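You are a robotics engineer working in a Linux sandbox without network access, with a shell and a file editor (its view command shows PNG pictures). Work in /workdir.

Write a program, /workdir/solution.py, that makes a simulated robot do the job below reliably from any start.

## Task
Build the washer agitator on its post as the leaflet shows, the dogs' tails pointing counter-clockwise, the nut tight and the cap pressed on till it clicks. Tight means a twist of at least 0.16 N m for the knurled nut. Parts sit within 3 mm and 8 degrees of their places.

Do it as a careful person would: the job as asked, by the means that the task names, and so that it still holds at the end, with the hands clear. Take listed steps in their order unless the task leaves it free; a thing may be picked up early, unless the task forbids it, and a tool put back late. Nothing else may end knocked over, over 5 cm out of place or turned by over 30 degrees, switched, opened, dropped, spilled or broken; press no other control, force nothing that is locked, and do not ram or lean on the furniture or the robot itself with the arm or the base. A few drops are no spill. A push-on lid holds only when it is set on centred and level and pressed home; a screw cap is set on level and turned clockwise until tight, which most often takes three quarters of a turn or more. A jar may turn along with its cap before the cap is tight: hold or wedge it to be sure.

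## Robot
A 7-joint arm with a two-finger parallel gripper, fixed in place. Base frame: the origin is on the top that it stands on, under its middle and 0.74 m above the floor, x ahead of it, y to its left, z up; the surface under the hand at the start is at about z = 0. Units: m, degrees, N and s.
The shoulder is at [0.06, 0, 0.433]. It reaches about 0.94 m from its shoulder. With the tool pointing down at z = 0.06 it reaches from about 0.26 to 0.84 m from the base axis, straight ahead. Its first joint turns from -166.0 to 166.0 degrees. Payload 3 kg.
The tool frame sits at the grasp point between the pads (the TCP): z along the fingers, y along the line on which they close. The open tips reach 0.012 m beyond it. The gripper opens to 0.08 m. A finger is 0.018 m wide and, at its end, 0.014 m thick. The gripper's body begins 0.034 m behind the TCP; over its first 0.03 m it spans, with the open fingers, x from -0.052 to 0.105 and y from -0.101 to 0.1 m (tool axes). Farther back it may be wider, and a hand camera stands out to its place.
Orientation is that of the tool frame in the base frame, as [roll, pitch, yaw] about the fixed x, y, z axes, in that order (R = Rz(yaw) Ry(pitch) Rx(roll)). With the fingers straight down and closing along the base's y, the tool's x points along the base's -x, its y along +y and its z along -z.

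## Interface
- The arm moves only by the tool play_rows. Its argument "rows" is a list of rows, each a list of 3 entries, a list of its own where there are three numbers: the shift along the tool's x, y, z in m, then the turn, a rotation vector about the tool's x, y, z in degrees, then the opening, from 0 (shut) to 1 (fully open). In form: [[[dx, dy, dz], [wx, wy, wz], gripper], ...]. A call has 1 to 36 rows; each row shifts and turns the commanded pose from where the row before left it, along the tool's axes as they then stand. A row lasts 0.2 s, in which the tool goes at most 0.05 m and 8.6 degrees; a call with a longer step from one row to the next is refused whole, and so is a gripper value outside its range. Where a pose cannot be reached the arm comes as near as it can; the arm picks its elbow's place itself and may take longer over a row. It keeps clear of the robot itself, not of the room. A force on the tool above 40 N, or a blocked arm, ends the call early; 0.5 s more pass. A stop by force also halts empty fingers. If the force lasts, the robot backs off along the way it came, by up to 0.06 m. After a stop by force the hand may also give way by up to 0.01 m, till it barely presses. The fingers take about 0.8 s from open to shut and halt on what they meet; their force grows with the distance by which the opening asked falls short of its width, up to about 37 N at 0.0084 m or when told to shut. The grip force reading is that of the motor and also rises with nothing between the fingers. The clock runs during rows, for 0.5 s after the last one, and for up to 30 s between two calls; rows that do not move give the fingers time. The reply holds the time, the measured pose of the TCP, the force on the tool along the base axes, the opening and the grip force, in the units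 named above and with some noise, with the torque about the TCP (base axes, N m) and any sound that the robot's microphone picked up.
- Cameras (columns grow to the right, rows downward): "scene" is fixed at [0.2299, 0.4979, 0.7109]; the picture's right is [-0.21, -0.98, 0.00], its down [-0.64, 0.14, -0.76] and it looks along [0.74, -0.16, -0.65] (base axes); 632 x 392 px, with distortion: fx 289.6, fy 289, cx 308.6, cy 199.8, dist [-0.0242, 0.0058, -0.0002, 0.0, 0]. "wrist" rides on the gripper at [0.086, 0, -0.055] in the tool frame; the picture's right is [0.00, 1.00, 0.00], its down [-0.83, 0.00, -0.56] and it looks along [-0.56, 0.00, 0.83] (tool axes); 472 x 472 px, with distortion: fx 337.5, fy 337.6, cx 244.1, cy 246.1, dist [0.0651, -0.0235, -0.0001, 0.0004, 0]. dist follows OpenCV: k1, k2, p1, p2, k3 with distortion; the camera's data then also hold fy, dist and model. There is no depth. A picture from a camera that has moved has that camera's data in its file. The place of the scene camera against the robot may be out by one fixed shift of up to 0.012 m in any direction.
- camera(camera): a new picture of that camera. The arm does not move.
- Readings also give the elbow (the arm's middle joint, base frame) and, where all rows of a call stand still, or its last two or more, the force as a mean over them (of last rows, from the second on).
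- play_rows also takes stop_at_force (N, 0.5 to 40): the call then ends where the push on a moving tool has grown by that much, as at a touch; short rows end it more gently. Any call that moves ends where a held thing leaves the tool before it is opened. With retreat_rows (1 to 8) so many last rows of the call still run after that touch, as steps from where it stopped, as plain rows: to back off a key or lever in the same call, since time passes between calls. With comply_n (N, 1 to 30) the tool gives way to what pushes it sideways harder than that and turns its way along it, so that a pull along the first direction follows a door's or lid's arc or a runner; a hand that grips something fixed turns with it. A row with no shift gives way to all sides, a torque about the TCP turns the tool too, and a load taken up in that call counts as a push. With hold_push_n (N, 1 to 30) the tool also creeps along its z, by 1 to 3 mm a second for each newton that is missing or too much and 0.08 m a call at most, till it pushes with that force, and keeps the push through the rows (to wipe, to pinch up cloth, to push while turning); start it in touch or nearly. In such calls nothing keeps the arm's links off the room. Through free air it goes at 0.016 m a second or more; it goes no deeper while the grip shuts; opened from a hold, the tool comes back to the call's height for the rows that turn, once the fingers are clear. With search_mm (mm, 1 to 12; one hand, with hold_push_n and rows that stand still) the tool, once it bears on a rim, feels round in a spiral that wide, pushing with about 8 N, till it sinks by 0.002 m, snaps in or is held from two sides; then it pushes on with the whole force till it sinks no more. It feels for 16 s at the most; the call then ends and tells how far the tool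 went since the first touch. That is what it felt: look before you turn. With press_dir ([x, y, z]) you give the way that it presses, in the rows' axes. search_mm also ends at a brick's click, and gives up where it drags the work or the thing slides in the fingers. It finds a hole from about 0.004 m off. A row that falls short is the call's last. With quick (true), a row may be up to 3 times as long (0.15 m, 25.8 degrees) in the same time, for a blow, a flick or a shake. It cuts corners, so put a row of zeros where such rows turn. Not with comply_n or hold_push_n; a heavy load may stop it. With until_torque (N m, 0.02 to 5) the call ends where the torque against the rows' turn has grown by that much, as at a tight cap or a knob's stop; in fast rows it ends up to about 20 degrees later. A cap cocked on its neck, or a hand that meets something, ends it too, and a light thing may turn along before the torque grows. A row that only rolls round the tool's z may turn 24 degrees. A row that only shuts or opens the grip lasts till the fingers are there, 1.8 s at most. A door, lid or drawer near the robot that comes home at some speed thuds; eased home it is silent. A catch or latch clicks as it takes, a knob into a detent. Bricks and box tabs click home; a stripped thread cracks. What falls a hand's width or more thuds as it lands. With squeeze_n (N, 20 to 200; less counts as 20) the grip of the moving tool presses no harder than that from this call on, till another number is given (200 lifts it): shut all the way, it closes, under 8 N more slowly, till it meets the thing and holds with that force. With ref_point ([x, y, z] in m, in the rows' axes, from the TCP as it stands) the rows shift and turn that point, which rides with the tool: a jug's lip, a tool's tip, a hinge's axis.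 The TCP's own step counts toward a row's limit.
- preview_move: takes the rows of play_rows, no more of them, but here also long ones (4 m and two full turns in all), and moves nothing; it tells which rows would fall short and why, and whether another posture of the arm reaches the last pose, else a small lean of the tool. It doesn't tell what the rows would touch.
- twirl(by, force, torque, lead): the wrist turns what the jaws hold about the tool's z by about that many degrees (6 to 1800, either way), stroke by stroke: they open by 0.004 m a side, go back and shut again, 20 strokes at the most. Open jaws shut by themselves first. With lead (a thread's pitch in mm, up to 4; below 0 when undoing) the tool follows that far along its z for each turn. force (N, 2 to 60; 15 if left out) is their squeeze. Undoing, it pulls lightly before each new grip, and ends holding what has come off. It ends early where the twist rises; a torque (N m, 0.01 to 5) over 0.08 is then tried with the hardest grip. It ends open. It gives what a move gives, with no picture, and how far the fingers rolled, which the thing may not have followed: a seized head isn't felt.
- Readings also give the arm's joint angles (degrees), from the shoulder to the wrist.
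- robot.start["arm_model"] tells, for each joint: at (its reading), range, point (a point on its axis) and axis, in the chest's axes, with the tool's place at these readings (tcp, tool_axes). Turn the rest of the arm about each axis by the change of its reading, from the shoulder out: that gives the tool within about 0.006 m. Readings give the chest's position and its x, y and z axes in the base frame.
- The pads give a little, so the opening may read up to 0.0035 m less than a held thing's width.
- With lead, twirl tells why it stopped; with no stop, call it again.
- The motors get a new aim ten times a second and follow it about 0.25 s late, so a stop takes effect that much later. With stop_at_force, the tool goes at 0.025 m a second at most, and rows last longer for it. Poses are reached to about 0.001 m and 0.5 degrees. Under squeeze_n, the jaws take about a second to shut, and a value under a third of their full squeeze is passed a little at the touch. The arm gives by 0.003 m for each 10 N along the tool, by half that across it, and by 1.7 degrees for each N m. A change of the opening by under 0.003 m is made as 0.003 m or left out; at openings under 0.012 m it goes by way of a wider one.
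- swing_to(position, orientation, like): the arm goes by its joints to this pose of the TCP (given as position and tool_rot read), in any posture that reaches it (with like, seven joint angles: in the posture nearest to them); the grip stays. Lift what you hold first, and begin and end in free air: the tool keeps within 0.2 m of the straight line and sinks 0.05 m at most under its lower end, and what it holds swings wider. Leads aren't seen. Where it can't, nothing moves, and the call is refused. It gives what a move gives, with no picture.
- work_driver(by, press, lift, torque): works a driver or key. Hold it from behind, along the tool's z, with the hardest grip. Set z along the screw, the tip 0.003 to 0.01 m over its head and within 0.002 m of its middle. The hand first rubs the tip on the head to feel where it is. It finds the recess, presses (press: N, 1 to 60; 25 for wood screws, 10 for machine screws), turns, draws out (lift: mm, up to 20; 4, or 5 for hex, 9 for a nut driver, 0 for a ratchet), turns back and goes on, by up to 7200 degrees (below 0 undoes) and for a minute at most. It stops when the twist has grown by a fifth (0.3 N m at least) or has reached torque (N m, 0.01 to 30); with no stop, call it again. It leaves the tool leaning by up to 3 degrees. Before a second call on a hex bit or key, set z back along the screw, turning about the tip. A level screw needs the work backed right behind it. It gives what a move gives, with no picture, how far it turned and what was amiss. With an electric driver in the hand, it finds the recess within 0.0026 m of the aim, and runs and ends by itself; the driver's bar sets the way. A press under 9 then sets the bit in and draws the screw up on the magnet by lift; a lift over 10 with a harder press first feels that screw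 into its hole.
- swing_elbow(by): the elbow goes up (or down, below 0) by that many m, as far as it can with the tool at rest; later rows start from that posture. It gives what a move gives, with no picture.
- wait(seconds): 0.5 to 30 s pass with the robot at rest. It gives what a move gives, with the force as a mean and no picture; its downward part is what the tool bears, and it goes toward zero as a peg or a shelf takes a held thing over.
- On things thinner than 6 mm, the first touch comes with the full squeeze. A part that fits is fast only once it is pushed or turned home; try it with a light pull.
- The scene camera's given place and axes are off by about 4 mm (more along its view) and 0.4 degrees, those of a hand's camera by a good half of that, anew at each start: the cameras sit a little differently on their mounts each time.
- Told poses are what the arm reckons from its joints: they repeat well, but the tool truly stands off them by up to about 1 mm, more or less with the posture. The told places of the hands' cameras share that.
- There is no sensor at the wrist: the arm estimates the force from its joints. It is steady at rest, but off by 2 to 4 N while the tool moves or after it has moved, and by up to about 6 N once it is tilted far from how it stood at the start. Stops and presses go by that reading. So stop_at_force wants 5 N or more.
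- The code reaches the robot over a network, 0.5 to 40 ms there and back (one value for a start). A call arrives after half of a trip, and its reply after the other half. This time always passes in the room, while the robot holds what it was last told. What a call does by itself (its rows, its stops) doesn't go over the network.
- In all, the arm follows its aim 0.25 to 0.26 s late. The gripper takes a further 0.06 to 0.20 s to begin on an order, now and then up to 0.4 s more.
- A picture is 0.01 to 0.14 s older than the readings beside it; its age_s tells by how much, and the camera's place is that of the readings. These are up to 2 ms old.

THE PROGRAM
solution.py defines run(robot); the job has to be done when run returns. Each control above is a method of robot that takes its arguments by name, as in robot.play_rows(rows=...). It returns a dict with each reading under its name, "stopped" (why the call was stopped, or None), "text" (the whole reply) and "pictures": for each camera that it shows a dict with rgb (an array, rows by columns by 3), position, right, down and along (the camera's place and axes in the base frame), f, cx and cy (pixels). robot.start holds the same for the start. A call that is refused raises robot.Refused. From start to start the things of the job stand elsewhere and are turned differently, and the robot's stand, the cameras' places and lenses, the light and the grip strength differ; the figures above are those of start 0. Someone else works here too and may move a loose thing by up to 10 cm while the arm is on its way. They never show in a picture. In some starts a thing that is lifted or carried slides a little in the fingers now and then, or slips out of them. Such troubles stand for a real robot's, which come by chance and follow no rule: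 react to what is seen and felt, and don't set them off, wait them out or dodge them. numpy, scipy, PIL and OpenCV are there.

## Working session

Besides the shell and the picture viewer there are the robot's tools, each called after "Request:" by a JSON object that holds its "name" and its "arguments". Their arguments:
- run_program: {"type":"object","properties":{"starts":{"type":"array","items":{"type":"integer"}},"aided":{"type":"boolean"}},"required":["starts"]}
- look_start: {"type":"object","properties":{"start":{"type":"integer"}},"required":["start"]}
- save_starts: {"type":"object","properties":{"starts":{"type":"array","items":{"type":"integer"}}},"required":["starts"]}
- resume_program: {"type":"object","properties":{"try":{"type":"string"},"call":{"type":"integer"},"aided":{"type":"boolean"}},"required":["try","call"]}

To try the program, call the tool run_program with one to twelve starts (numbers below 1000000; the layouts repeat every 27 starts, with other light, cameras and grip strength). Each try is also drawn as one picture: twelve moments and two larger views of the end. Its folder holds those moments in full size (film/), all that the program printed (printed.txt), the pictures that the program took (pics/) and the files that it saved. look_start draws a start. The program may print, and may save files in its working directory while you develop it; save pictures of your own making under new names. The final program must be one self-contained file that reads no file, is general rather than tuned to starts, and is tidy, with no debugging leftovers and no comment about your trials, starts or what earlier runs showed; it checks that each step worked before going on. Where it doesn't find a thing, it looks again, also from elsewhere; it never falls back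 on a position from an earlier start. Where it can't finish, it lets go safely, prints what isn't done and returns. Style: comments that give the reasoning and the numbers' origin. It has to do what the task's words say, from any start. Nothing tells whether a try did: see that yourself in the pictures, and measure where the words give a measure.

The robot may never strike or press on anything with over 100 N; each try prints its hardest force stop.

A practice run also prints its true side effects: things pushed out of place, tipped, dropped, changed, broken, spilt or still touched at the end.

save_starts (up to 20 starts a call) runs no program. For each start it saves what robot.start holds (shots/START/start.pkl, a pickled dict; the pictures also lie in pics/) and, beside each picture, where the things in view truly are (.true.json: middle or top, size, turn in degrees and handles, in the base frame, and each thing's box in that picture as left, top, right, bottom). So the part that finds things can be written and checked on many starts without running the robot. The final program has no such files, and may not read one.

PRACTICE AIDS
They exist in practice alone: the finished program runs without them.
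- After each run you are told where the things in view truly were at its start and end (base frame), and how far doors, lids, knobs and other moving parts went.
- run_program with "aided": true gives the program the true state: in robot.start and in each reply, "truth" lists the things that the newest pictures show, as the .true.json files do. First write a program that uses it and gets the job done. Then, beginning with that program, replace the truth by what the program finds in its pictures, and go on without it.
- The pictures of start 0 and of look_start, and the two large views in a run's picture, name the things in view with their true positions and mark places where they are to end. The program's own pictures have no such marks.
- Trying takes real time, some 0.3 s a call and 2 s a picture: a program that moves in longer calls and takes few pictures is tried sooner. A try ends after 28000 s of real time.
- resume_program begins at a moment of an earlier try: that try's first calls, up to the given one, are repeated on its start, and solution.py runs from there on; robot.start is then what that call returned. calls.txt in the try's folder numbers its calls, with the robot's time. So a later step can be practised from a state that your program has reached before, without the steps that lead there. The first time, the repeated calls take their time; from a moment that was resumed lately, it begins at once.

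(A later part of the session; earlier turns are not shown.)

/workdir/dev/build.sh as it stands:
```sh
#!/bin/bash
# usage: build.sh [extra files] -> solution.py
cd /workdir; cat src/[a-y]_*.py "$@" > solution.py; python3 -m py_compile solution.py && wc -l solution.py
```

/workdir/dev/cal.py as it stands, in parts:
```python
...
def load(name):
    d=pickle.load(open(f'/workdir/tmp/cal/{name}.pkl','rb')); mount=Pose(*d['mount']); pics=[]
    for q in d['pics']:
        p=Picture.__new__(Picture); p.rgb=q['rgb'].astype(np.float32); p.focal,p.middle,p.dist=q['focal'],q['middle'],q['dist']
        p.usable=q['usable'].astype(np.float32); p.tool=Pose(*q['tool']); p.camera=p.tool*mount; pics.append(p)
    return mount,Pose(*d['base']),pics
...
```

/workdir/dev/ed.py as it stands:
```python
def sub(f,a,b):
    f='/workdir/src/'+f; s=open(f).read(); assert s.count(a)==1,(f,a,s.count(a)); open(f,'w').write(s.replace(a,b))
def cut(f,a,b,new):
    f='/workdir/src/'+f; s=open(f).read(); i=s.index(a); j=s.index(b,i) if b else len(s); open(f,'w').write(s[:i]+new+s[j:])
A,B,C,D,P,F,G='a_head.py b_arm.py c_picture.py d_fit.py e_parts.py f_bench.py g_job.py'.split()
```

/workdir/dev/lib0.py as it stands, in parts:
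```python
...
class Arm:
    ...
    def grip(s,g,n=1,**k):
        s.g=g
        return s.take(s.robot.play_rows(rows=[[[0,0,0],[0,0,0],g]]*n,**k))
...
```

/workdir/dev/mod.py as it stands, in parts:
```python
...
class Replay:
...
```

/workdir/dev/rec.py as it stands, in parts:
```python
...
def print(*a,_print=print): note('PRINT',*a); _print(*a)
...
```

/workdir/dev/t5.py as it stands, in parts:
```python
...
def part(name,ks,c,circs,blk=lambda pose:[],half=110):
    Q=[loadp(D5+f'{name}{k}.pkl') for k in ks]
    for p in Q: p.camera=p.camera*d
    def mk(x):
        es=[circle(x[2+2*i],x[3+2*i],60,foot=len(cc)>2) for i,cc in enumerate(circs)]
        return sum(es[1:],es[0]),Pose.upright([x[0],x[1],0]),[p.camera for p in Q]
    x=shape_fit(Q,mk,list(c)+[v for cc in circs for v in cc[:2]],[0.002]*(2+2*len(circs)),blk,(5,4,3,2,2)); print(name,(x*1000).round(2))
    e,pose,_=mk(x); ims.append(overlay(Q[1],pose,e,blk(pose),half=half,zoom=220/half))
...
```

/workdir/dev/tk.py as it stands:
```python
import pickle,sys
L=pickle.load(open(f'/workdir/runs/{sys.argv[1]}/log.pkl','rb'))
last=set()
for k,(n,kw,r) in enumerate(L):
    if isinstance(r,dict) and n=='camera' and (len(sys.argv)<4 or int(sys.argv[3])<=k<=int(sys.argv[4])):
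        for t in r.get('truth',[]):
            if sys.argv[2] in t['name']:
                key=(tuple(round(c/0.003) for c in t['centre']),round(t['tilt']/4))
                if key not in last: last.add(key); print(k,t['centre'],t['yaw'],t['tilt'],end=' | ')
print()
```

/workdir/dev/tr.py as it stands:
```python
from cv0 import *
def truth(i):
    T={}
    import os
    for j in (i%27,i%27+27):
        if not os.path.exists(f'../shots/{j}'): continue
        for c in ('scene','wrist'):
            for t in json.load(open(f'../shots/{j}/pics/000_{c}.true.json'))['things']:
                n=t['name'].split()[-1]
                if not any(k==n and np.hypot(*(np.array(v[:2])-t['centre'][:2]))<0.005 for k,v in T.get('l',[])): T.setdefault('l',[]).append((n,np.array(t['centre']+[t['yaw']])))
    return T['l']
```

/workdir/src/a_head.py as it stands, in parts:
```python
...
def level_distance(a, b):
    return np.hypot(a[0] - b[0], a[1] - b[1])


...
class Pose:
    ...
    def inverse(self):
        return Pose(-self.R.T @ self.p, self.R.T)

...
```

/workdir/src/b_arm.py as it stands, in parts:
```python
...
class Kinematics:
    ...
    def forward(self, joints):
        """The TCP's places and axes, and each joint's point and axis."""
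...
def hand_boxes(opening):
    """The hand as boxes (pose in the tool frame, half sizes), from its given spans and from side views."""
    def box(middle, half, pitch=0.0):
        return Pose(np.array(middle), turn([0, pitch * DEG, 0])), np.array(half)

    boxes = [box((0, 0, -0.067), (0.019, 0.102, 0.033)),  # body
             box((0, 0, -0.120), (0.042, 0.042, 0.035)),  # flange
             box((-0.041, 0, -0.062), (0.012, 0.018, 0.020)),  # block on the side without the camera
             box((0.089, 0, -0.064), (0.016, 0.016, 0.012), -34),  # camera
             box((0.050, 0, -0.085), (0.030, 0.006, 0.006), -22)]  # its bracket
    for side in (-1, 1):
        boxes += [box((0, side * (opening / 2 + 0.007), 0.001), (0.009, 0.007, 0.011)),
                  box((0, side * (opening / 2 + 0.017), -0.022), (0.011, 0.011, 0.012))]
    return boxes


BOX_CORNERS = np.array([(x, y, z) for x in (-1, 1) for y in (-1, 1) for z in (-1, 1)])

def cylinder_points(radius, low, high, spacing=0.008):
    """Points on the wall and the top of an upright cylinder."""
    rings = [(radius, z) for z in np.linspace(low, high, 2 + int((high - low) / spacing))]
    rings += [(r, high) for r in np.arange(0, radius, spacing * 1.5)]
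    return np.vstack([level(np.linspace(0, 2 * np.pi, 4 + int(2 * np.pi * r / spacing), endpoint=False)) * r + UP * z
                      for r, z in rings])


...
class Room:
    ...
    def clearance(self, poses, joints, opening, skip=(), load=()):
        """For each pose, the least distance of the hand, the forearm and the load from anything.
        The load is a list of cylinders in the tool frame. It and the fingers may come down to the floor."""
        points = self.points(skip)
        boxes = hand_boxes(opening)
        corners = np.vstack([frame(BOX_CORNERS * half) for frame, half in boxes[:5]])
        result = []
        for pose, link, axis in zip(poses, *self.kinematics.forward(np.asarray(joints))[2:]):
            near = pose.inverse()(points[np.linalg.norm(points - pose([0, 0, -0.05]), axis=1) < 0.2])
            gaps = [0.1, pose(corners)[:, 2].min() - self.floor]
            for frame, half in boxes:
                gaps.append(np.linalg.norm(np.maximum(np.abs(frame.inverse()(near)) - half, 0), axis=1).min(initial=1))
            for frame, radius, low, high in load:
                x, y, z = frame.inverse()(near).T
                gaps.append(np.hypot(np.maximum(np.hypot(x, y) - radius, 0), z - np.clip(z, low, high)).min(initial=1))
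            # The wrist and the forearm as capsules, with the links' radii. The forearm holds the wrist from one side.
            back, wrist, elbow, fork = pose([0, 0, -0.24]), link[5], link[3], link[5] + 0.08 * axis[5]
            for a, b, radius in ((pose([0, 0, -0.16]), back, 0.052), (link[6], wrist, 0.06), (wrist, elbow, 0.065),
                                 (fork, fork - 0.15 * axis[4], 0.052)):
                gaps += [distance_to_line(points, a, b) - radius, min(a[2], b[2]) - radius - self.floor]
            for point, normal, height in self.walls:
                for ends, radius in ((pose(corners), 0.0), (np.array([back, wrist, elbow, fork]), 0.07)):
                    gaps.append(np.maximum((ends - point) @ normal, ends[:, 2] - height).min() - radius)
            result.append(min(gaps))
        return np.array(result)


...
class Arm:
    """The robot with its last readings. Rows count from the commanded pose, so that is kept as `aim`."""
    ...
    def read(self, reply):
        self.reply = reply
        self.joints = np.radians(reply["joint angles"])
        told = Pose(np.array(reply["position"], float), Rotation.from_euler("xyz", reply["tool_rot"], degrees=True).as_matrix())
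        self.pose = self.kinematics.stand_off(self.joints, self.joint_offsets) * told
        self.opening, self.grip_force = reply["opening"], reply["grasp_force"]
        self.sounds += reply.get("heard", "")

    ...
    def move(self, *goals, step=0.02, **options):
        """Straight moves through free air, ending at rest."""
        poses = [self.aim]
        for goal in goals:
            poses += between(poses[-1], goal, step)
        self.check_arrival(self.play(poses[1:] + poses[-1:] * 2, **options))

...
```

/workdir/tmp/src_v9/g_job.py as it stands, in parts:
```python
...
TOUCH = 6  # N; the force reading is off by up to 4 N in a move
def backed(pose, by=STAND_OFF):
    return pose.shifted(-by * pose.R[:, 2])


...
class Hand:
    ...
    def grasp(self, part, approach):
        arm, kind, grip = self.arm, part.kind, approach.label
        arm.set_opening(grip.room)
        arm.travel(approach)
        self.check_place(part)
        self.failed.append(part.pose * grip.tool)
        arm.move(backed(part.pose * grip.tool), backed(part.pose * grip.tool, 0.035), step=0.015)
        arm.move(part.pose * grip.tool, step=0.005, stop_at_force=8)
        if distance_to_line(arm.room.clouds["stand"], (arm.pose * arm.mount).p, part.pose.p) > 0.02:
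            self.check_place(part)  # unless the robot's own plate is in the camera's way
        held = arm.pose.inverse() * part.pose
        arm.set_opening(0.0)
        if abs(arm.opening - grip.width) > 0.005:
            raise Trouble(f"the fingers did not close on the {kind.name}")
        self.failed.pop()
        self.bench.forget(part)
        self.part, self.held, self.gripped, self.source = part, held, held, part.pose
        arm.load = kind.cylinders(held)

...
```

```bash
cd /workdir/dev; python3 vf.py 042 | cut -c1-170; grep -n "passed its limit" -B14 -A8 ../runs/042_start95*/notes.txt | cut -c1-220 | head -80; python3 tk.py 042_start95 "ratchet cam" | cut -c1-900
```

```text
42_start100  ring 2/55/0 cam 1/77/0 keeper 2/85/0 nut 1/137/0 camyaw -0 dogs [(0, 70), (0, 70), (0, 70), (0, 70)] ccw [14, 17, 13, 15]
42_start101  ring 1/55/0 cam 0/77/0 keeper 0/85/0 nut 0/137/0 camyaw 0 dogs [(0, 70), (0, 70), (-1, 70), (0, 70)] ccw [14, 14, 16, 14]
42_start102  ring 1/55/0 cam 0/77/0 keeper 0/85/0 nut 0/137/0 camyaw 0 dogs [(2, 70), (1, 70), (0, 70), (0, 70)] ccw [13, 14, 14, 14]
42_start103  ring 1/55/0 cam 1/77/0 keeper 1/85/0 nut 1/137/0 camyaw 0 dogs [(1, 70), (1, 70), (0, 70), (0, 70)] ccw [13, 15, 14, 13]
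42_start104  ring 1/55/0 cam 1/77/0 keeper 0/85/0 nut 1/137/0 camyaw 1 dogs [(0, 70), (-2, 70), (0, 70), (0, 70)] ccw [16, 16, 12, 17]
042_start93  ring 0/55/0 cam 0/77/0 keeper 0/85/0 nut 0/137/0 camyaw -1 dogs [(1, 70), (0, 70), (0, 70), (0, 70)] ccw [13, 14, 14, 14]
042_start94  ring 0/55/0 cam 1/77/0 keeper 1/85/0 nut 1/137/0 camyaw 0 dogs [(1, 70), (0, 70), (0, 70), (0, 70)] ccw [14, 15, 13, 13]
042_start95  ring 1/55/0 cam 1/77/0 keeper 0/85/0 nut 1/137/0 camyaw -2 dogs [(-1, 70), (0, 70), (-1, 70), (0, 70)] ccw [15, 12, 16, 13]
042_start96  ring 1/55/0 cam 1/77/0 keeper 0/85/0 nut 1/137/0 camyaw -1 dogs [(0, 70), (0, 70), (0, 70), (0, 70)] ccw [15, 13, 14, 14]
042_start97  ring 0/55/0 cam 0/77/0 keeper 0/85/0 nut 0/137/0 camyaw 0 dogs [(0, 70), (0, 70), (0, 70), (0, 70)] ccw [15, 15, 15, 13]
042_start98  ring 1/55/0 cam 1/77/0 keeper 1/85/0 nut 0/137/0 camyaw 0 dogs [(0, 70), (-1, 70), (0, 70), (-3, 70)] ccw [14, 15, 14, 18]
042_start99  ring 1/55/0 cam 0/77/0 keeper 1/85/0 nut 0/137/0 camyaw -0 dogs [(0, 70), (0, 70), (0, 70), (0, 70)] ccw [14, 14, 14, 14]
60-  #46 play_ 1  t72.1 p[491.6 29.7 66.8] F[-0.9, -1.4, -0.5] o61.5 g0.0  
61-  #47 play_ 8  t74.3 p[539.3 30.2 118.0] F[-0.7, 0.0, -0.3] o61.5 g0.0  
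62-  #48 play_ 1  t75.2 p[539.2 30.2 118.0] F[-0.7, 0.0, -0.2] o80.0 g0.1  
63- L24 #49 g ring m0.95 p[489.5 29.6 50.3] yaw89.8 lean0.0 d[-0.2 0.6 -0.2] r[-0.  0.  0.]
64-install ratchet cam  
65-inspect ratchet cam
66-  #50 swing 0  t76.4 p[540.6 29.3 179.9] F[-0.7, 1.3, 1.0] o80.0 g0.1 [2, 37, 1, 104, 2, 83, 2] 
67-  #51 swing 0  t78.3 p[378.8 117.4 183.6] F[-1.0, 0.1, -1.4] o80.0 g0.1 [19, 13, 0, 143, 3, 58, 2] 
68- L25 #52 et cam m0.92 p[341.8 106.9 0.2] yaw71.5 lean0.0 d[0.1 0.1 0.0] r[-0.  -0.  26.5]
69- L26 #52 ed nut m0.91 p[254.3 203.6 0.2] yaw0.0 lean0.0 d[-0.4 2.4 0.0] r[-0. -0.  0.]
70-pick ratchet cam 
71-  grip cost 0.1 heading 177 tilt 44
72-  #53 play_ 1  t79.9 p[378.8 117.0 183.7] F[-1.8, 0.4, -0.8] o41.0 g0.1  
73-  #54 swing 0  t81.1 p[393.2 104.2 139.9] F[-0.1, -0.5, -0.5] o41.0 g0.1 [12, 26, 0, 134, 12, 64, 6] 
74:  #55 swing 0  t82.3 p[391.8 103.9 85.9] F[0.2, 0.4, 0.0] o41.0 g0.0 [12, 35, 0, 131, 13, 58, 5] stopped: the force on the tool passed its limit at 40 N (the readings are from after the stop); the commanded pose is no
75:TROUBLE in pick: a move was cut short (the force on the tool passed its limit at 40 N (the readings are from after the stop); the commanded pose is now the measured one)
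76:TROUBLE in install: a move was cut short (the force on the tool passed its limit at 40 N (the readings are from after the stop); the commanded pose is now the measured one)
77:PRINT Fitting the ratchet cam: a move was cut short (the force on the tool passed its limit at 40 N (the readings are from after the stop); the commanded pose is now the measured one).
78-install ratchet cam  
79-empty_hand
80-  #56 play_ 8  t84.5 p[441.1 100.7 136.7] F[1.0, 1.9, -1.5] o41.0 g0.0  
81-  #57 play_ 1  t85.6 p[441.0 100.7 136.7] F[1.1, 1.9, -1.5] o80.0 g0.2  
82-  #58 play_ 1  t86.4 p[441.0 100.7 136.7] F[1.1, 1.9, -1.5] o80.0 g0.1  
83-resume_on_post ratchet cam
84-  #59 swing 0  t87.8 p[440.7 100.9 219.8] F[0.3, 1.2, -2.0] o80.0 g0.2 [11, 20, -1, 126, 10, 78, 8] 
85-  #60 swing 0  t91.2 p[501.6 -12.4 229.2] F[-0.1, 0.2, 0.1] o80.0 g0.1 [-5, 4, 3, 149, -1, 27, -106] 
--
118-  #71 swing 0  t111.8 p[490.0 30.1 400.1] F[0.9, 0.9, 0.2] o80.0 g0.2 [5, -18, -1, 143, 0, 55, -75] 
119-  #73 swing 0  t114.0 p[489.9 30.5 400.1] F[-0.4, 0.8, -1.2] o80.0 g0.0 [6, -18, -2, 143, -1, 55, -134] 
120-  #75 swing 0  t116.2 p[489.8 30.2 400.2] F[0.0, -0.8, -0.1] o80.0 g0.1 [6, -18, -2, 143, -1, 55, -194] 
121-  parts eper[559 -130]  dog[639 -50] cap[631 68]  dog[598 169]  dog[769 66]  dog[859 54]  cam[342 107] uger[326 -76]  nut[255 202]
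122-inspect ratchet cam
123-  #77 swing 0  t125.6 p[375.6 126.5 183.6] F[1.1, 0.3, -1.4] o80.0 g0.0 [24, 13, 0, 143, -4, 58, -3] 
124- L53 #78 et cam m0.94 p[341.9 106.8 0.2] yaw-18.4 lean0.0 d[0.1 -0.1 0.0] r[ -0.   -0.  -18.4]
125- L54 #78 ed nut m0.95 p[254.5 203.4 0.2] yaw0.0 lean0.0 d[0.5 1.0 0.0] r[-0. -0.  0.]
126-pick ratchet cam 
127-  grip cost 0.3 heading 177 tilt 44
128-  #79 play_ 1  t127.2 p[375.7 126.4 183.6] F[1.1, 0.2, -1.3] o41.0 g0.0  
129-  #80 swing 0  t128.5 p[392.3 104.0 140.2] F[-0.2, 1.0, -0.3] o41.0 g0.0 [12, 26, 0, 134, 12, 64, 6] 
130-  #81 swing 0  t129.4 p[393.4 103.8 84.8] F[-1.9, 1.4, 3.4] o41.0 g0.0 [12, 35, 1, 131, 12, 58, 6] 
131- L55 #82 et cam m0.92 p[341.8 106.8 0.2] yaw-18.4 lean0.0 d[-0.1 -0.1 0.0] r[-0.  0.  0.]
132:  #83 play_ 6  t130.8 p[384.7 105.7 77.1] F[-1.2, 1.7, -2.1] o41.0 g0.0  stopped in row 4: the force on the tool passed its limit at 40 N (the readings are from after the stop); the commanded pose is now the measured
133:TROUBLE in pick: a move was cut short (stopped in row 4: the force on the tool passed its limit at 40 N (the readings are from after the stop); the commanded pose is now the measured one)
134:TROUBLE in install: a move was cut short (stopped in row 4: the force on the tool passed its limit at 40 N (the readings are from after the stop); the commanded pose is now the measured one)
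135:PRINT Fitting the ratchet cam: a move was cut short (stopped in row 4: the force on the tool passed its limit at 40 N (the readings are from after the stop); the commanded pose is now the measured one).
136-install ratchet cam  
137-empty_hand
138-  #84 play_ 8  t132.9 p[432.6 103.1 127.7] F[-1.5, 0.1, -0.1] o41.0 g0.0  
139-  #85 play_ 1  t134.0 p[432.6 103.2 127.7] F[-1.5, 0.1, 0.0] o80.0 g0.1  
140-  #86 play_ 1  t134.8 p[432.6 103.2 127.7] F[-1.6, 0.1, 0.0] o80.0 g0.0  
141-resume_on_post ratchet cam
142-  #87 swing 0  t136.0 p[432.5 103.2 180.5] F[-0.8, 2.4, -0.3] o80.0 g0.0 [11, 24, 0, 128, 10, 72, 8] 
143-  #88 swing 0  t139.1 p[490.3 -14.7 228.8] F[0.4, -0.2, 0.1] o80.0 g0.0 [-5, 3, 3, 151, 0, 26, -92] 
3 [0.341, 0.107, 0.017] 71.0 0 | 115 [0.356, 0.13, 0.058] 71.0 0 | 120 [0.49, 0.03, 0.178] 0.0 0 | 123 [0.49, 0.03, 0.108] -1.0 0 | 126 [0.49, 0.03, 0.077] 0.0 0 | 
```

```bash
cd /workdir/dev; cat > t53.py <<'E'
from mod import *
r=Replay('042_start95'); a=Arm(r)
tip=np.array([0.490,0.030,0.142])
for k,(nm,kw,rep) in enumerate(r.log[:116]):
    if isinstance(rep,str) or nm=='camera': continue
    a.read(rep)
    if k in (54,55,80,81,83) or k>107:
        _,_,pts,axs=a.kinematics.forward(a.joints[None])
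        print(k,nm,'tip in tool',(a.pose.inverse()(tip)*1000).round(0),'wrist',(pts[0,5]*1000).round(0),rep['ft_torque'],rep['wrist_force'],rep['stopped'] and 'STOP', np.round(kw.get('position',0),4))
print(r.log[55][2]['text'][-700:]); print(r.log[83][2]['text'][-500:]); print(r.log[83][1])
E
python3 t53.py; ls ../runs/042_start95/film; sed -n 143,185p ../runs/042_start95/notes.txt | grep -v '^ L' | cut -c1-150 | tail -12
```

```text
54 swing_to tip in tool [-71. -68. -72.] wrist [474.  90. 350.] [-0.13, 0.15, -0.07] [-0.1, -0.5, -0.5] None [0.3925 0.1041 0.1402]
55 swing_to tip in tool [ -34.  -68. -112.] wrist [473.  92. 295.] [-0.08, 0.29, -0.03] [0.2, 0.4, 0.0] STOP [0.3925 0.104  0.0846]
80 swing_to tip in tool [-72. -67. -72.] wrist [473.  89. 350.] [-0.03, 0.16, -0.13] [-0.2, 1.0, -0.3] None [0.3926 0.104  0.1402]
81 swing_to tip in tool [ -34.  -68. -111.] wrist [473.  92. 295.] [-0.38, -0.47, -0.25] [-1.9, 1.4, 3.4] None [0.3926 0.104  0.0846]
83 play_rows tip in tool [ -36.  -70. -122.] wrist [463.  95. 288.] [-0.03, 0.11, -0.05] [-1.2, 1.7, -2.1] STOP 0
108 swing_to tip in tool [  64. -166.  -19.] wrist [406. 223. 294.] [-0.02, -0.1, 0.1] [-1.4, 1.2, 0.5] None [0.3697 0.149  0.0845]
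110 play_rows tip in tool [  64. -166.  -53.] wrist [393. 201. 269.] [0.02, 0.14, 0.09] [-0.3, 0.8, -0.8] None 0
111 play_rows tip in tool [  64. -166.  -89.] wrist [382. 180. 244.] [-0.05, 0.0, 0.01] [0.1, 1.4, -1.2] None 0
113 play_rows tip in tool [  64. -166.  -89.] wrist [382. 180. 244.] [-0.05, 0.0, 0.0] [0.2, 1.4, -1.1] None 0
114 play_rows tip in tool [  56. -166.  -40.] wrist [395. 204. 284.] [-0.07, -0.02, -0.03] [-1.0, 1.8, -1.2] None 0
t: 82.3
position: [0.3918, 0.1039, 0.0859]
tool_rot: [-179.6, -44.4, 176.2]
wrist_force: [0.2, 0.4, 0.0]
ft_torque: [-0.08, 0.29, -0.03]
opening: 0.041
grasp_force: 0.0
joint angles: [12.0, 34.6, 0.5, 130.9, 12.6, 58.4, 5.3]
elbow: [0.3019, 0.052, 0.6461]
chest position: [0.0, 0.0, 0.4332]
chest axes: [[1.0, 0.0, 0.0], [0.0, 1.0, 0.0], [0.0, 0.0, 1.0]]
stops so far: 1, the hardest at 40 N
stopped: the force on the tool passed its limit at 40 N (the readings are from after the stop); the commanded pose is now the measured one
 -2.1]
ft_torque: [-0.03, 0.11, -0.05]
opening: 0.041
grasp_force: 0.0
joint angles: [12.3, 35.1, 0.9, 132.2, 12.7, 55.7, 5.8]
elbow: [0.303, 0.0538, 0.6441]
joints allow a turn about the tool's z of: [150.0, -260.0]
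chest position: [0.0, 0.0, 0.4332]
chest axes: [[1.0, 0.0, 0.0], [0.0, 1.0, 0.0], [0.0, 0.0, 1.0]]
stops so far: 2, the hardest at 40 N
stopped in row 4: the force on the tool passed its limit at 40 N (the readings are from after the stop); the commanded pose is now the measured one
{'rows': [[[7.725522203916313e-05, -2.2340618490740427e-05, 7.447704198099148e-05], [0.020088387868732623, 4.3566331751093473e-08, -0.020802146204923017], 0.5125], [[-5.551115123125783e-17, 0.0, 0.011666666666666603], [-1.9967298811637418e-18, 0.0, -1.9282196302768483e-18], 0.5125], [[0.0, -2.7755575615628914e-17, 0.011666666666666714], [-1.9967320119362225e-18, 0.0, -1.928221687939951e-18], 0.5125], [[0.0, 0.0, 0.011666666666666603], [-1.9967298811637418e-18, 0.0, -1.928219630276847e-18], 0.5125], [[0.0, 0.0, 0.0], [0.0, 0.0, 0.0], 0.5125], [[0.0, 0.0, 0.0], [0.0, 0.0, 0.0], 0.5125]]}
00_0s.png
01_32s.png
02_63s.png
03_91s.png
04_126s.png
05_161s.png
06_204s.png
07_256s.png
08_323s.png
09_423s.png
10_566s.png
11_705s.png
  #92 swing 0  t148.9 p[490.0 30.0 400.0] F[1.8, 0.4, -1.3] o80.0 g0.1 [4, -18, -1, 143, 0, 55, 0] 
  #93 swing 0  t152.2 p[490.2 29.6 399.9] F[0.2, 1.5, -0.6] o80.0 g0.1 [3, -18, 1, 143, 0, 55, 105] 
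  #95 swing 0  t154.3 p[490.1 29.9 399.6] F[-0.7, 1.6, -0.3] o80.0 g0.1 [4, -18, 0, 143, 0, 55, 45] 
  #97 swing 0  t156.5 p[490.2 30.1 399.9] F[0.3, 3.2, -0.6] o80.0 g0.1 [4, -18, 0, 143, 0, 55, -15] 
  #99 swing 0  t158.7 p[490.0 30.1 399.7] F[-0.5, 1.1, 0.6] o80.0 g0.1 [4, -18, 0, 143, 0, 55, -75] 
  #101 swing 0  t160.9 p[490.0 30.2 399.7] F[0.9, 1.4, -0.5] o80.0 g0.1 [6, -18, -1, 143, -1, 55, -134] 
  #103 swing 0  t163.1 p[489.9 30.2 400.8] F[1.5, 1.0, -1.1] o80.0 g0.1 [6, -18, -2, 143, -1, 55, -194] 
  parts eper[559 -130]  dog[640 -50] cap[631 68]  dog[598 169]  dog[769 67]  dog[859 54]  cam[342 107] uger[326 -76]  nut[255 202]
inspect ratchet cam
  #105 swing 0  t172.1 p[361.2 140.0 183.8] F[0.7, 1.7, 0.2] o80.0 g0.1 [30, 11, 2, 147, -19, 54, -12] 
pick ratchet cam 
  grip cost 0.5 heading -123 tilt 44
```

View /workdir/runs/042_start95/film.png

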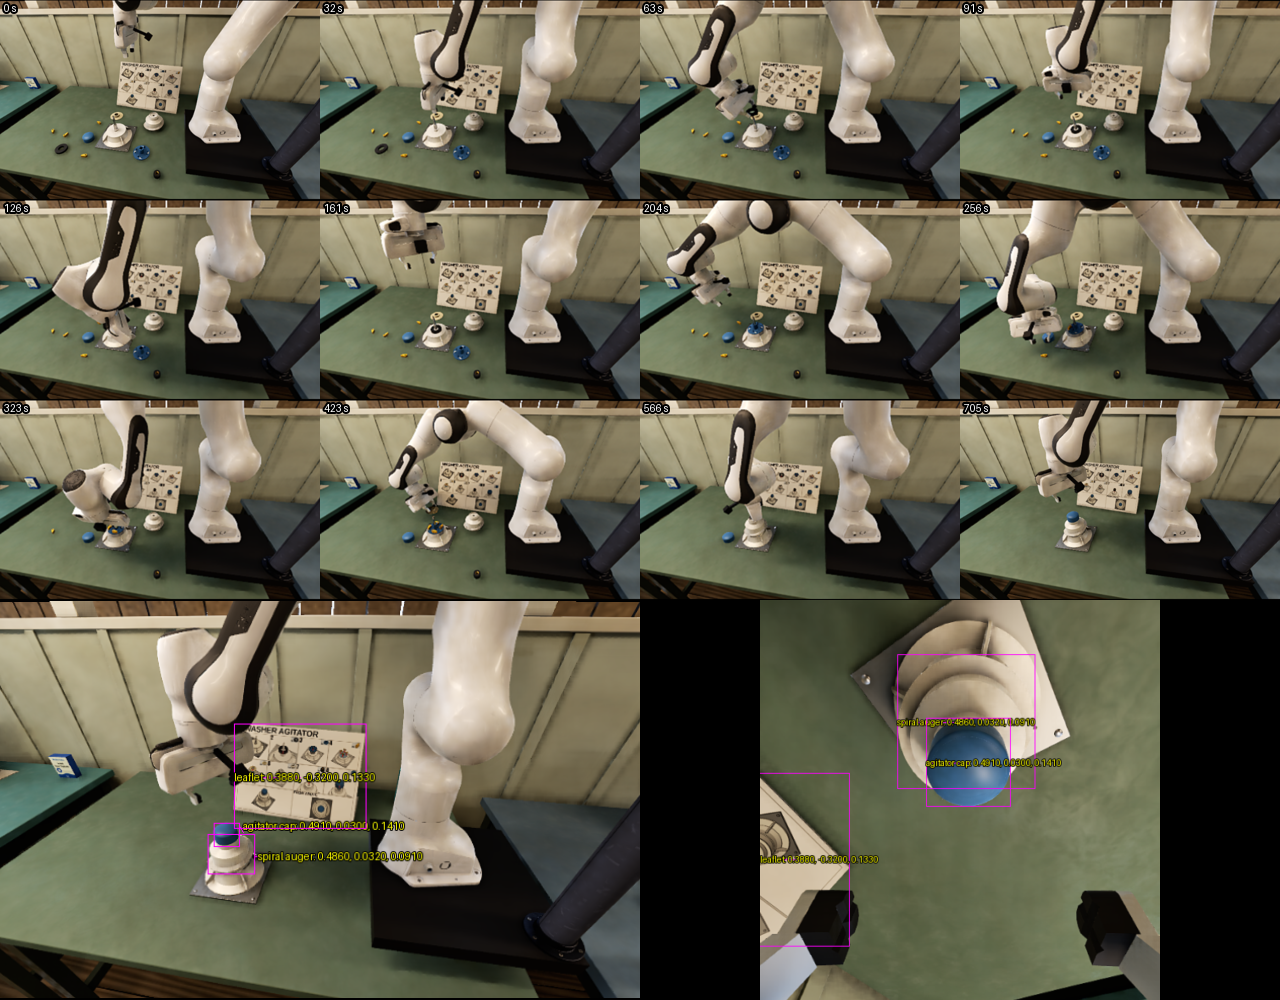

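```bash
cd /workdir/dev; python3 - <<'E'
import cv2,numpy as np
d='../runs/042_start95/film/'
ims=[]
for f,(x,y) in (('11_705s',(215,130)),('05_161s',(185,70)),('07_256s',(150,220)),('03_91s',(230,135)),('00_0s',(260,60)),('10_566s',(215,190))):
    im=cv2.imread(d+f+'.png'); s=im.shape[1]/640; x,y,h=int(x*s),int(y*s),int(85*s)
    im=cv2.copyMakeBorder(im,h,h,h,h,0)[y:y+2*h,x:x+2*h]; ims.append(cv2.resize(im,(400,400),interpolation=cv2.INTER_CUBIC))
cv2.imwrite('../tmp/m.png',np.vstack([np.hstack(ims[:3]),np.hstack(ims[3:])]))
E
tail -5 ../runs/042_start95/notes.txt | cut -c1-200; python3 - <<'E'
import pickle
L=pickle.load(open('/workdir/runs/042_start95/log.pkl','rb')); print(L[-1][2]['tool_rot'],L[-1][2]['position'])
E
```

```text
  #378 play_ 8  t702.6 p[490.9 29.5 213.7] F[0.1, 1.5, -4.7] o64.9 g0.0  
  #379 play_ 1  t703.6 p[490.9 29.5 213.6] F[0.0, 1.3, -4.7] o79.9 g0.0  
 L209 #380 cap m1.00 p[491.3 30.0 126.0] yaw-0.1 lean0.0 d[0.9 0.4 0.0] r[ 0. -0. -0.]
PRINT The agitator is built.
  #381 play_ 5  t705.2 p[490.7 29.4 263.5] F[0.2, 1.8, -1.8] o79.9 g0.0  
[179.8, 0.1, 149.9] [0.4907, 0.0294, 0.2635]
```

View /workdir/tmp/m.png

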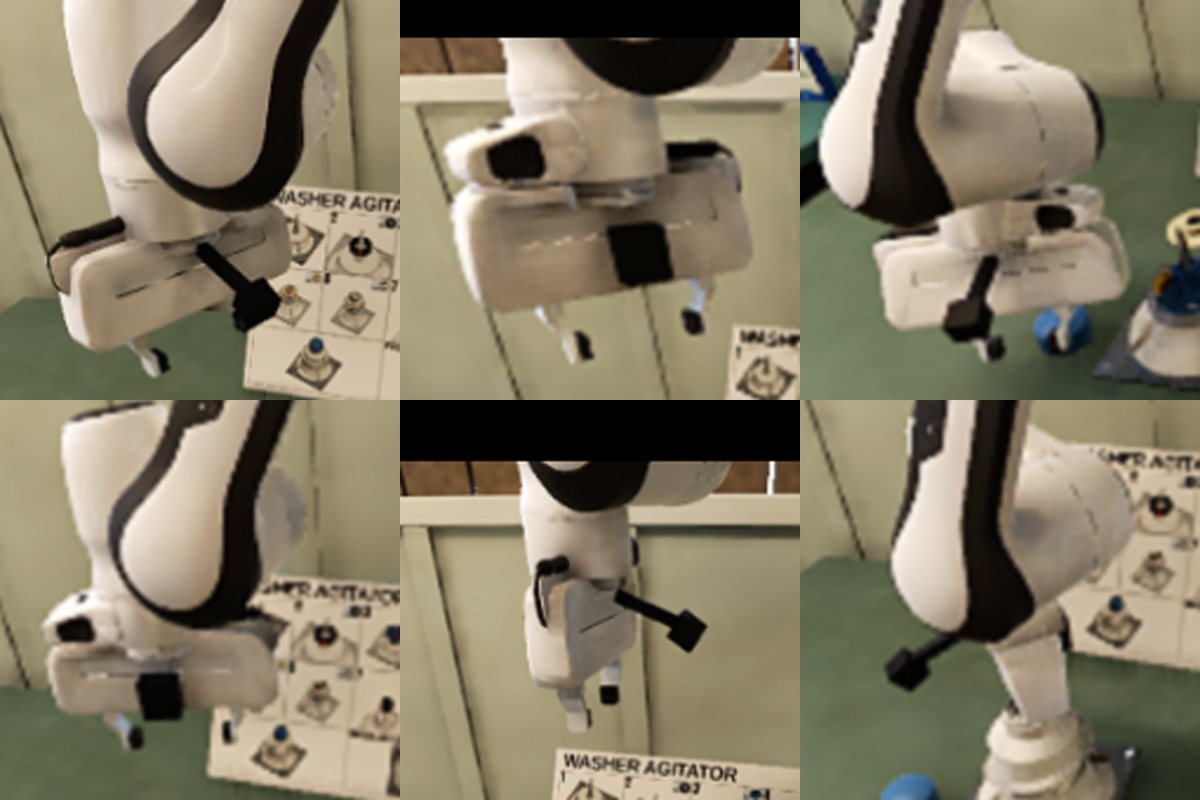

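```bash
cd /workdir/dev; python3 - <<'E'
from ed import *
cut(B,'''    boxes = [box((0, 0, -0.067)''','''BOX_CORNERS =''','''    boxes = [box((0.006, 0, -0.067), (0.019, 0.102, 0.033), -10),  # body, which thickens toward the wrist
             box((-0.006, 0, -0.067), (0.019, 0.102, 0.033), 10),
             box((0, 0, -0.120), (0.042, 0.042, 0.035)),  # flange
             box((0, 0, -0.130), (0.036, 0.100, 0.030)),  # the handle on one side of it and the plug on the other
             box((-0.041, 0, -0.062), (0.012, 0.018, 0.020)),  # block on the side without the camera
             box((0.089, 0, -0.064), (0.016, 0.016, 0.012), -34),  # camera
             box((0.050, 0, -0.085), (0.030, 0.006, 0.006), -22)]  # its bracket
    for side in (-1, 1):  # the fingers come last
        boxes += [box((0, side * (opening / 2 + 0.007), 0.001), (0.009, 0.007, 0.011)),
                  box((0, side * (opening / 2 + 0.017), -0.022), (0.011, 0.011, 0.012))]
    return boxes


''')
sub(B,'boxes[:5]','boxes[:-4]')
sub(G,'''        arm.move(backed(part.pose * grip.tool), backed(part.pose * grip.tool, 0.035), step=0.015)
        arm.move(part.pose * grip.tool, step=0.005, stop_at_force=8)
''','''        arm.move(backed(part.pose * grip.tool), part.pose * grip.tool, step=0.005, stop_at_force=TOUCH + 2)
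''')
E
cat > t54.py <<'E'
# how near the (new) hand and arm model came to the post in logged poses
from mod import *
import sys
for pat in sys.argv[1:]:
  for run in sorted(glob.glob(f'/workdir/runs/{pat}*')):
    r=Replay(run.split('/')[-1]); a=Arm(r); cap=[t for t in r.log[-1][2]['truth'] if 'cap' in t['name']]
    if not cap: continue
    post=cylinder_points(0.005,0.087,0.142,0.004)+[*cap[0]['centre'][:2],0]; out=[]
    for k,(nm,kw,rep) in enumerate(r.log):
        if isinstance(rep,str) or nm=='camera': continue
        a.read(rep); q=a.pose.inverse()(post)
        if level_distance(a.pose.p,post[0])<0.05: continue
        g=[np.linalg.norm(np.maximum(np.abs(f.inverse()(q))-h,0),axis=1).min() for f,h in hand_boxes(a.opening)[:4]]
        if min(g)<0.005: out.append((k,int(np.argmin(g)),round(min(g)*1000),bool(rep.get('stopped'))))
    if out: print(run[-8:],out)
E
python3 t54.py 040 041 042 | cut -c1-200; cd ..; dev/build.sh dev/rec.py
```

```text
_start95 [(55, 3, 0, True), (81, 3, 0, False), (83, 3, 0, True)]
1888 solution.py
```

Request:
{"name": "run_program", "arguments": {"starts": [95,105,106,107,108,109,110,111,112,113,114,115], "aided": true}}

```text
start 95: the program ran to its end; ended at 614 s after 315 calls; force stops 0; side effects: none; picture: runs/043_start95/film.png
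truly, at the start (base frame, m): bearing ring middle [0.729, 0.149, 0.005], turned -31.0 degrees; ratchet cam middle [0.341, 0.107, 0.017], turned 71.0 degrees; ratchet dog middle [0.855, 0.055, 0.006], turned 45.0 degrees; ratchet dog middle [0.596, 0.169, 0.006], turned -68.0 degrees; ratchet dog middle [0.768, 0.066, 0.006], turned 174.0 degrees; ratchet dog middle [0.637, -0.048, 0.006], turned -98.0 degrees; dog keeper middle [0.559, -0.129, 0.008], turned 109.0 degrees; spiral auger middle [0.31, -0.079, 0.041], turned -35.0 degrees; knurled nut middle [0.254, 0.203, 0.01], turned -2.0 degrees; agitator cap middle [0.632, 0.069, 0.016], turned -127.0 degrees; leaflet middle [0.388, -0.32, 0.133], turned 175.0 degrees
truly, at the end (base frame, m): spiral auger middle [0.484, 0.031, 0.091], turned -20.0 degrees; agitator cap middle [0.49, 0.03, 0.141], turned -96.0 degrees; leaflet middle [0.388, -0.32, 0.133], turned 175.0 degrees
The agitator is built.
calls 316 real 556 cpu 55

start 105: the program ran to its end; ended at 605 s after 321 calls; force stops 0; side effects: none; picture: runs/043_start105/film.png
truly, at the start (base frame, m): bearing ring middle [0.566, 0.269, 0.005], turned 37.0 degrees; ratchet cam middle [0.687, -0.021, 0.017], turned 86.0 degrees; ratchet dog middle [0.474, 0.128, 0.006], turned 91.0 degrees; ratchet dog middle [0.722, -0.104, 0.006], turned 49.0 degrees; ratchet dog middle [0.587, 0.171, 0.006], turned -7.0 degrees; ratchet dog middle [0.799, -0.08, 0.006], turned 173.0 degrees; dog keeper middle [0.883, 0.162, 0.008], turned 4.0 degrees; spiral auger middle [0.268, -0.05, 0.041], turned -8.0 degrees; knurled nut middle [0.381, -0.126, 0.01], turned -128.0 degrees; agitator cap middle [0.344, 0.17, 0.016],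 turned -33.0 degrees; leaflet middle [0.535, -0.281, 0.133], turned -176.0 degrees
truly, at the end (base frame, m): spiral auger middle [0.484, 0.029, 0.091], turned 7.0 degrees; agitator cap middle [0.489, 0.03, 0.141], turned -63.0 degrees; leaflet middle [0.535, -0.281, 0.133], turned -176.0 degrees
Fitting the ratchet dog: the ratchet dog is not where it was.
The agitator is built.
calls 322 real 554 cpu 60

start 106: the program ran to its end; ended at 659 s after 353 calls; force stops 0; side effects: none; picture: runs/043_start106/film.png
truly, at the start (base frame, m): bearing ring middle [0.755, 0.094, 0.005], turned -109.0 degrees; ratchet cam middle [0.536, 0.257, 0.017], turned -46.0 degrees; ratchet dog middle [0.442, 0.256, 0.006], turned -113.0 degrees; ratchet dog middle [0.622, 0.18, 0.006], turned 93.0 degrees; ratchet dog middle [0.649, 0.218, 0.006], turned 79.0 degrees; ratchet dog middle [0.592, -0.039, 0.006], turned -102.0 degrees; dog keeper middle [0.86, 0.107, 0.008], turned 91.0 degrees; spiral auger middle [0.354, -0.037, 0.041], turned 152.0 degrees; knurled nut middle [0.27, 0.095, 0.01], turned -43.0 degrees; agitator cap middle [0.358, 0.24, 0.016], turned 104.0 degrees
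truly, at the end (base frame, m): spiral auger middle [0.496, 0.078, 0.091], turned 167.0 degrees; agitator cap middle [0.491, 0.079, 0.141], turned 59.0 degrees; leaflet middle [0.529, -0.274, 0.133], turned 172.0 degrees
Fitting the ratchet cam: a move was cut short (stopped in row 6: the held thing left the tool; the commanded pose is now the measured one).
Fitting the ratchet dog: the ratchet dog is not where it was.
The agitator is built.
calls 354 real 589 cpu 66

start 107: the program ran to its end; ended at 628 s after 327 calls; force stops 0; side effects: none; picture: runs/043_start107/film.png
truly, at the start (base frame, m): bearing ring middle [0.691, 0.133, 0.005], turned -87.0 degrees; ratchet cam middle [0.52, 0.335, 0.017], turned -29.0 degrees; ratchet dog middle [0.829, 0.244, 0.006], turned 77.0 degrees; ratchet dog middle [0.641, 0.328, 0.006], turned 114.0 degrees; ratchet dog middle [0.607, 0.286, 0.006], turned 113.0 degrees; ratchet dog middle [0.802, 0.294, 0.006], turned 125.0 degrees; dog keeper middle [0.58, -0.041, 0.008], turned -141.0 degrees; spiral auger middle [0.347, 0.029, 0.041], turned 39.0 degrees; knurled nut middle [0.427, 0.256, 0.01], turned -72.0 degrees; agitator cap middle [0.349, 0.188, 0.016], turned 95.0 degrees
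truly, at the end (base frame, m): spiral auger middle [0.537, 0.125, 0.091], turned 54.0 degrees; agitator cap middle [0.54, 0.13, 0.141], turned 80.0 degrees; leaflet middle [0.64, -0.215, 0.133], turned -179.0 degrees
The agitator is built.
calls 328 real 578 cpu 62

start 108: the program ran to its end; ended at 564 s after 294 calls; force stops 0; side effects: none; picture: runs/043_start108/film.png
truly, at the start (base frame, m): bearing ring middle [0.416, 0.257, 0.005], turned -115.0 degrees; ratchet cam middle [0.765, 0.195, 0.017], turned -174.0 degrees; ratchet dog middle [0.671, 0.251, 0.006], turned -178.0 degrees; ratchet dog middle [0.853, 0.09, 0.006], turned -122.0 degrees; ratchet dog middle [0.64, -0.045, 0.006], turned -23.0 degrees; ratchet dog middle [0.749, 0.001, 0.006], turned -150.0 degrees; dog keeper middle [0.704, 0.087, 0.008], turned 168.0 degrees; spiral auger middle [0.498, -0.009, 0.041], turned -81.0 degrees; knurled nut middle [0.403, 0.127, 0.01], turned 107.0 degrees; agitator cap middle [0.583, 0.281, 0.016], turned -100.0 degrees; leaflet middle [0.562, -0.231, 0.133], turned -178.0 degrees
truly, at the end (base frame, m): spiral auger middle [0.537, 0.134, 0.091], turned -51.0 degrees; agitator cap middle [0.54, 0.13, 0.141], turned -130.0 degrees; leaflet middle [0.562, -0.231, 0.133], turned -178.0 degrees
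The agitator is built.
calls 295 real 482 cpu 49

start 109: the program ran to its end; ended at 666 s after 343 calls; force stops 0; side effects: none; picture: runs/043_start109/film.png
truly, at the start (base frame, m): bearing ring middle [0.779, 0.159, 0.005], turned 9.0 degrees; ratchet cam middle [0.505, 0.199, 0.017], turned -9.0 degrees; ratchet dog middle [0.887, 0.116, 0.006], turned 137.0 degrees; ratchet dog middle [0.728, 0.096, 0.006], turned -177.0 degrees; ratchet dog middle [0.831, 0.047, 0.006], turned 39.0 degrees; ratchet dog middle [0.725, -0.052, 0.006], turned -120.0 degrees; dog keeper middle [0.597, -0.145, 0.008], turned 66.0 degrees; spiral auger middle [0.378, 0.007, 0.041], turned -111.0 degrees; knurled nut middle [0.696, 0.0, 0.01], turned 126.0 degrees; agitator cap middle [0.38, 0.219, 0.016], turned -161.0 degrees
truly, at the end (base frame, m): spiral auger middle [0.542, 0.035, 0.091], turned -112.0 degrees; agitator cap middle [0.54, 0.03, 0.141], turned -162.0 degrees; leaflet middle [0.565, -0.328, 0.133], turned -178.0 degrees
The agitator is built.
calls 344 real 633 cpu 62

start 110: the program ran to its end; ended at 665 s after 340 calls; force stops 0; side effects: none; picture: runs/043_start110/film.png
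truly, at the start (base frame, m): bearing ring middle [0.703, 0.193, 0.005], turned -116.0 degrees; ratchet cam middle [0.379, 0.115, 0.017], turned 87.0 degrees; ratchet dog middle [0.312, 0.204, 0.006], turned 0.0 degrees; ratchet dog middle [0.219, 0.26, 0.006], turned -136.0 degrees; ratchet dog middle [0.514, -0.007, 0.006], turned -149.0 degrees; ratchet dog middle [0.431, 0.012, 0.006], turned -72.0 degrees; dog keeper middle [0.409, 0.385, 0.008], turned 126.0 degrees; spiral auger middle [0.639, 0.306, 0.041], turned -152.0 degrees; knurled nut middle [0.581, 0.454, 0.01], turned -136.0 degrees; agitator cap middle [0.822, 0.373, 0.016], turned 143.0 degrees
truly, at the end (base frame, m): spiral auger middle [0.488, 0.239, 0.091], turned -92.0 degrees; agitator cap middle [0.488, 0.233, 0.141], turned -130.0 degrees; leaflet middle [0.212, 0.459, 0.133], turned 43.0 degrees
The agitator is built.
calls 341 real 583 cpu 61

start 111: the program ran to its end; ended at 912 s after 497 calls; force stops 0; side effects: none; picture: runs/043_start111/film.png
truly, at the start (base frame, m): bearing ring middle [0.342, 0.364, 0.005], turned 123.0 degrees; ratchet cam middle [0.486, 0.446, 0.017], turned -85.0 degrees; ratchet dog middle [0.245, 0.246, 0.006], turned 22.0 degrees; ratchet dog middle [0.641, 0.558, 0.006], turned -72.0 degrees; ratchet dog middle [0.622, 0.611, 0.006], turned -157.0 degrees; ratchet dog middle [0.402, 0.403, 0.006], turned -123.0 degrees; dog keeper middle [0.743, 0.288, 0.008], turned -177.0 degrees; spiral auger middle [0.309, 0.13, 0.041], turned -19.0 degrees; knurled nut middle [0.298, 0.312, 0.01], turned -110.0 degrees; agitator cap middle [0.202, 0.288, 0.016], turned -132.0 degrees; leaflet middle [0.599, -0.045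, 0.133], turned -150.0 degrees
truly, at the end (base frame, m): spiral auger middle [0.427, 0.263, 0.091], turned -22.0 degrees; agitator cap middle [0.432, 0.261, 0.141], turned -177.0 degrees; leaflet middle [0.599, -0.045, 0.133], turned -150.0 degrees
Fitting the ratchet dog: a move was cut short (the held thing left the tool; the commanded pose is now the measured one).
Fitting the ratchet dog: the ratchet dog is not where it was.
Fitting the ratchet dog: a move was cut short (the held thing left the tool; the commanded pose is now the measured one).
Fitting the dog keeper: a move was cut short (stopped in row 7: the held thing left the tool; the commanded pose is now the measured one).
The agitator is built.
calls 498 real 729 cpu 108

start 112: the program ran to its end; ended at 564 s after 294 calls; force stops 0; side effects: none; picture: runs/043_start112/film.png
truly, at the start (base frame, m): bearing ring middle [0.61, 0.167, 0.005], turned 75.0 degrees; ratchet cam middle [0.874, 0.034, 0.017], turned -94.0 degrees; ratchet dog middle [0.667, 0.185, 0.006], turned -166.0 degrees; ratchet dog middle [0.661, -0.034, 0.006], turned 19.0 degrees; ratchet dog middle [0.733, 0.241, 0.006], turned 70.0 degrees; ratchet dog middle [0.813, 0.148, 0.006], turned 62.0 degrees; dog keeper middle [0.739, 0.069, 0.008], turned 31.0 degrees; spiral auger middle [0.328, -0.021, 0.041], turned -90.0 degrees; knurled nut middle [0.375, 0.233, 0.01], turned -26.0 degrees; agitator cap middle [0.482, 0.193, 0.016], turned 79.0 degrees; leaflet middle [0.554, -0.296, 0.133], turned -176.0 degrees
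truly, at the end (base frame, m): spiral auger middle [0.539, 0.035, 0.091], turned -89.0 degrees; agitator cap middle [0.539, 0.03, 0.141], turned 50.0 degrees; leaflet middle [0.554, -0.296, 0.133], turned -176.0 degrees
The agitator is built.
calls 295 real 565 cpu 50

start 113: the program ran to its end; ended at 815 s after 423 calls; force stops 0; side effects: none; picture: runs/043_start113/film.png
truly, at the start (base frame, m): bearing ring middle [0.303, -0.128, 0.005], turned 56.0 degrees; ratchet cam middle [0.462, -0.456, 0.017], turned 57.0 degrees; ratchet dog middle [0.045, -0.275, 0.006], turned 128.0 degrees; ratchet dog middle [0.146, -0.319, 0.006], turned -120.0 degrees; ratchet dog middle [0.228, -0.434, 0.006], turned 76.0 degrees; ratchet dog middle [0.247, -0.372, 0.006], turned 46.0 degrees; dog keeper middle [0.336, -0.291, 0.008], turned 102.0 degrees; spiral auger middle [0.717, -0.279, 0.041], turned -35.0 degrees; knurled nut middle [0.579, -0.408, 0.01], turned -73.0 degrees; agitator cap middle [0.724, -0.45, 0.016], turned 167.0 degrees; leaflet middle [0.606, 0.047, 0.133], turned -3.0 degrees
truly, at the end (base frame, m): spiral auger middle [0.505, -0.282, 0.091], turned 21.0 degrees; agitator cap middle [0.511, -0.28, 0.141], turned 16.0 degrees; leaflet middle [0.606, 0.047, 0.133], turned -3.0 degrees
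Fitting the bearing ring: the bearing ring is not where it was.
Fitting the ratchet dog: a move was cut short (the held thing left the tool; the commanded pose is now the measured one).
Fitting the ratchet dog: the ratchet dog can't be made out in the hand.
The agitator is built.
calls 424 real 672 cpu 81

start 114: the program ran to its end; ended at 650 s after 399 calls; force stops 0; side effects: none; picture: runs/043_start114/film.png
truly, at the start (base frame, m): bearing ring middle [0.735, -0.353, 0.005], turned -93.0 degrees; ratchet cam middle [0.601, -0.288, 0.017], turned 42.0 degrees; ratchet dog middle [0.619, -0.601, 0.006], turned -66.0 degrees; ratchet dog middle [0.581, -0.398, 0.006], turned -160.0 degrees; ratchet dog middle [0.522, -0.233, 0.006], turned -139.0 degrees; ratchet dog middle [0.492, -0.459, 0.006], turned -82.0 degrees; dog keeper middle [0.63, -0.466, 0.008], turned 54.0 degrees; spiral auger middle [0.295, -0.238, 0.041], turned 37.0 degrees; knurled nut middle [0.437, -0.123, 0.01], turned 105.0 degrees; agitator cap middle [0.369, -0.083, 0.016], turned 15.0 degrees; leaflet middle [0.287, -0.58, 0.133], turned 129.0 degrees
truly, at the end (base frame, m): ratchet cam middle [0.438, -0.325, 0.077], turned 45.0 degrees; ratchet dog middle [0.635, -0.663, 0.006], turned -98.0 degrees; ratchet dog middle [0.453, -0.3, 0.07], turned 44.0 degrees; ratchet dog middle [0.423, -0.35, 0.07], turned -134.0 degrees; ratchet dog middle [0.463, -0.34, 0.07], turned -43.0 degrees; dog keeper middle [0.63, -0.466, 0.008], turned 54.0 degrees; spiral auger middle [0.295, -0.238, 0.041], turned 37.0 degrees; knurled nut middle [0.437, -0.123, 0.01], turned 105.0 degrees; agitator cap middle [0.369, -0.083, 0.016], turned 15.0 degrees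; leaflet middle [0.287, -0.58, 0.133], turned 129.0 degrees
Fitting the ratchet cam: a move was cut short (stopped in row 17: the force on the tool changed by as much as was asked; the commanded pose now lies on the row's line, as far along as the tool got).
Fitting the ratchet dog: the ratchet dog is not where it was.
Fitting the ratchet dog: there is no way to grip the ratchet dog.
Fitting the ratchet dog: there is no way to grip the ratchet dog.
Fitting the ratchet dog: there is no way to grip the ratchet dog.
Fitting the ratchet dog: there is no way to grip the ratchet dog.
Fitting the ratchet dog: there is no way to grip the ratchet dog.
Fitting the ratchet dog: there is no way to grip the ratchet dog.
Fitting the ratchet dog: there is no way to grip the ratchet dog.
Stopped: fitting the ratchet dog failed 8 times. Not done: ratchet dog, dog keeper, spiral auger, knurled nut, cap.
calls 400 real 657 cpu 150

start 115: the program ran to its end; ended at 613 s after 315 calls; force stops 0; side effects: none; picture: runs/043_start115/film.png
truly, at the start (base frame, m): bearing ring middle [0.377, 0.156, 0.005], turned 81.0 degrees; ratchet cam middle [0.617, 0.027, 0.017], turned 21.0 degrees; ratchet dog middle [0.625, -0.104, 0.006], turned -145.0 degrees; ratchet dog middle [0.439, 0.187, 0.006], turned -9.0 degrees; ratchet dog middle [0.883, -0.064, 0.006], turned 36.0 degrees; ratchet dog middle [0.698, 0.076, 0.006], turned -169.0 degrees; dog keeper middle [0.784, 0.084, 0.008], turned -151.0 degrees; spiral auger middle [0.473, -0.152, 0.041], turned 177.0 degrees; knurled nut middle [0.343, 0.069, 0.01], turned -137.0 degrees; agitator cap middle [0.259, -0.015, 0.016], turned -29.0 degrees; leaflet middle [0.552, -0.349, 0.133], turned 175.0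 degrees
truly, at the end (base frame, m): spiral auger middle [0.496, -0.019, 0.091], turned -169.0 degrees; agitator cap middle [0.49, -0.02, 0.141], turned -29.0 degrees; leaflet middle [0.552, -0.349, 0.133], turned 175.0 degrees
The agitator is built.
calls 316 real 598 cpu 56
```

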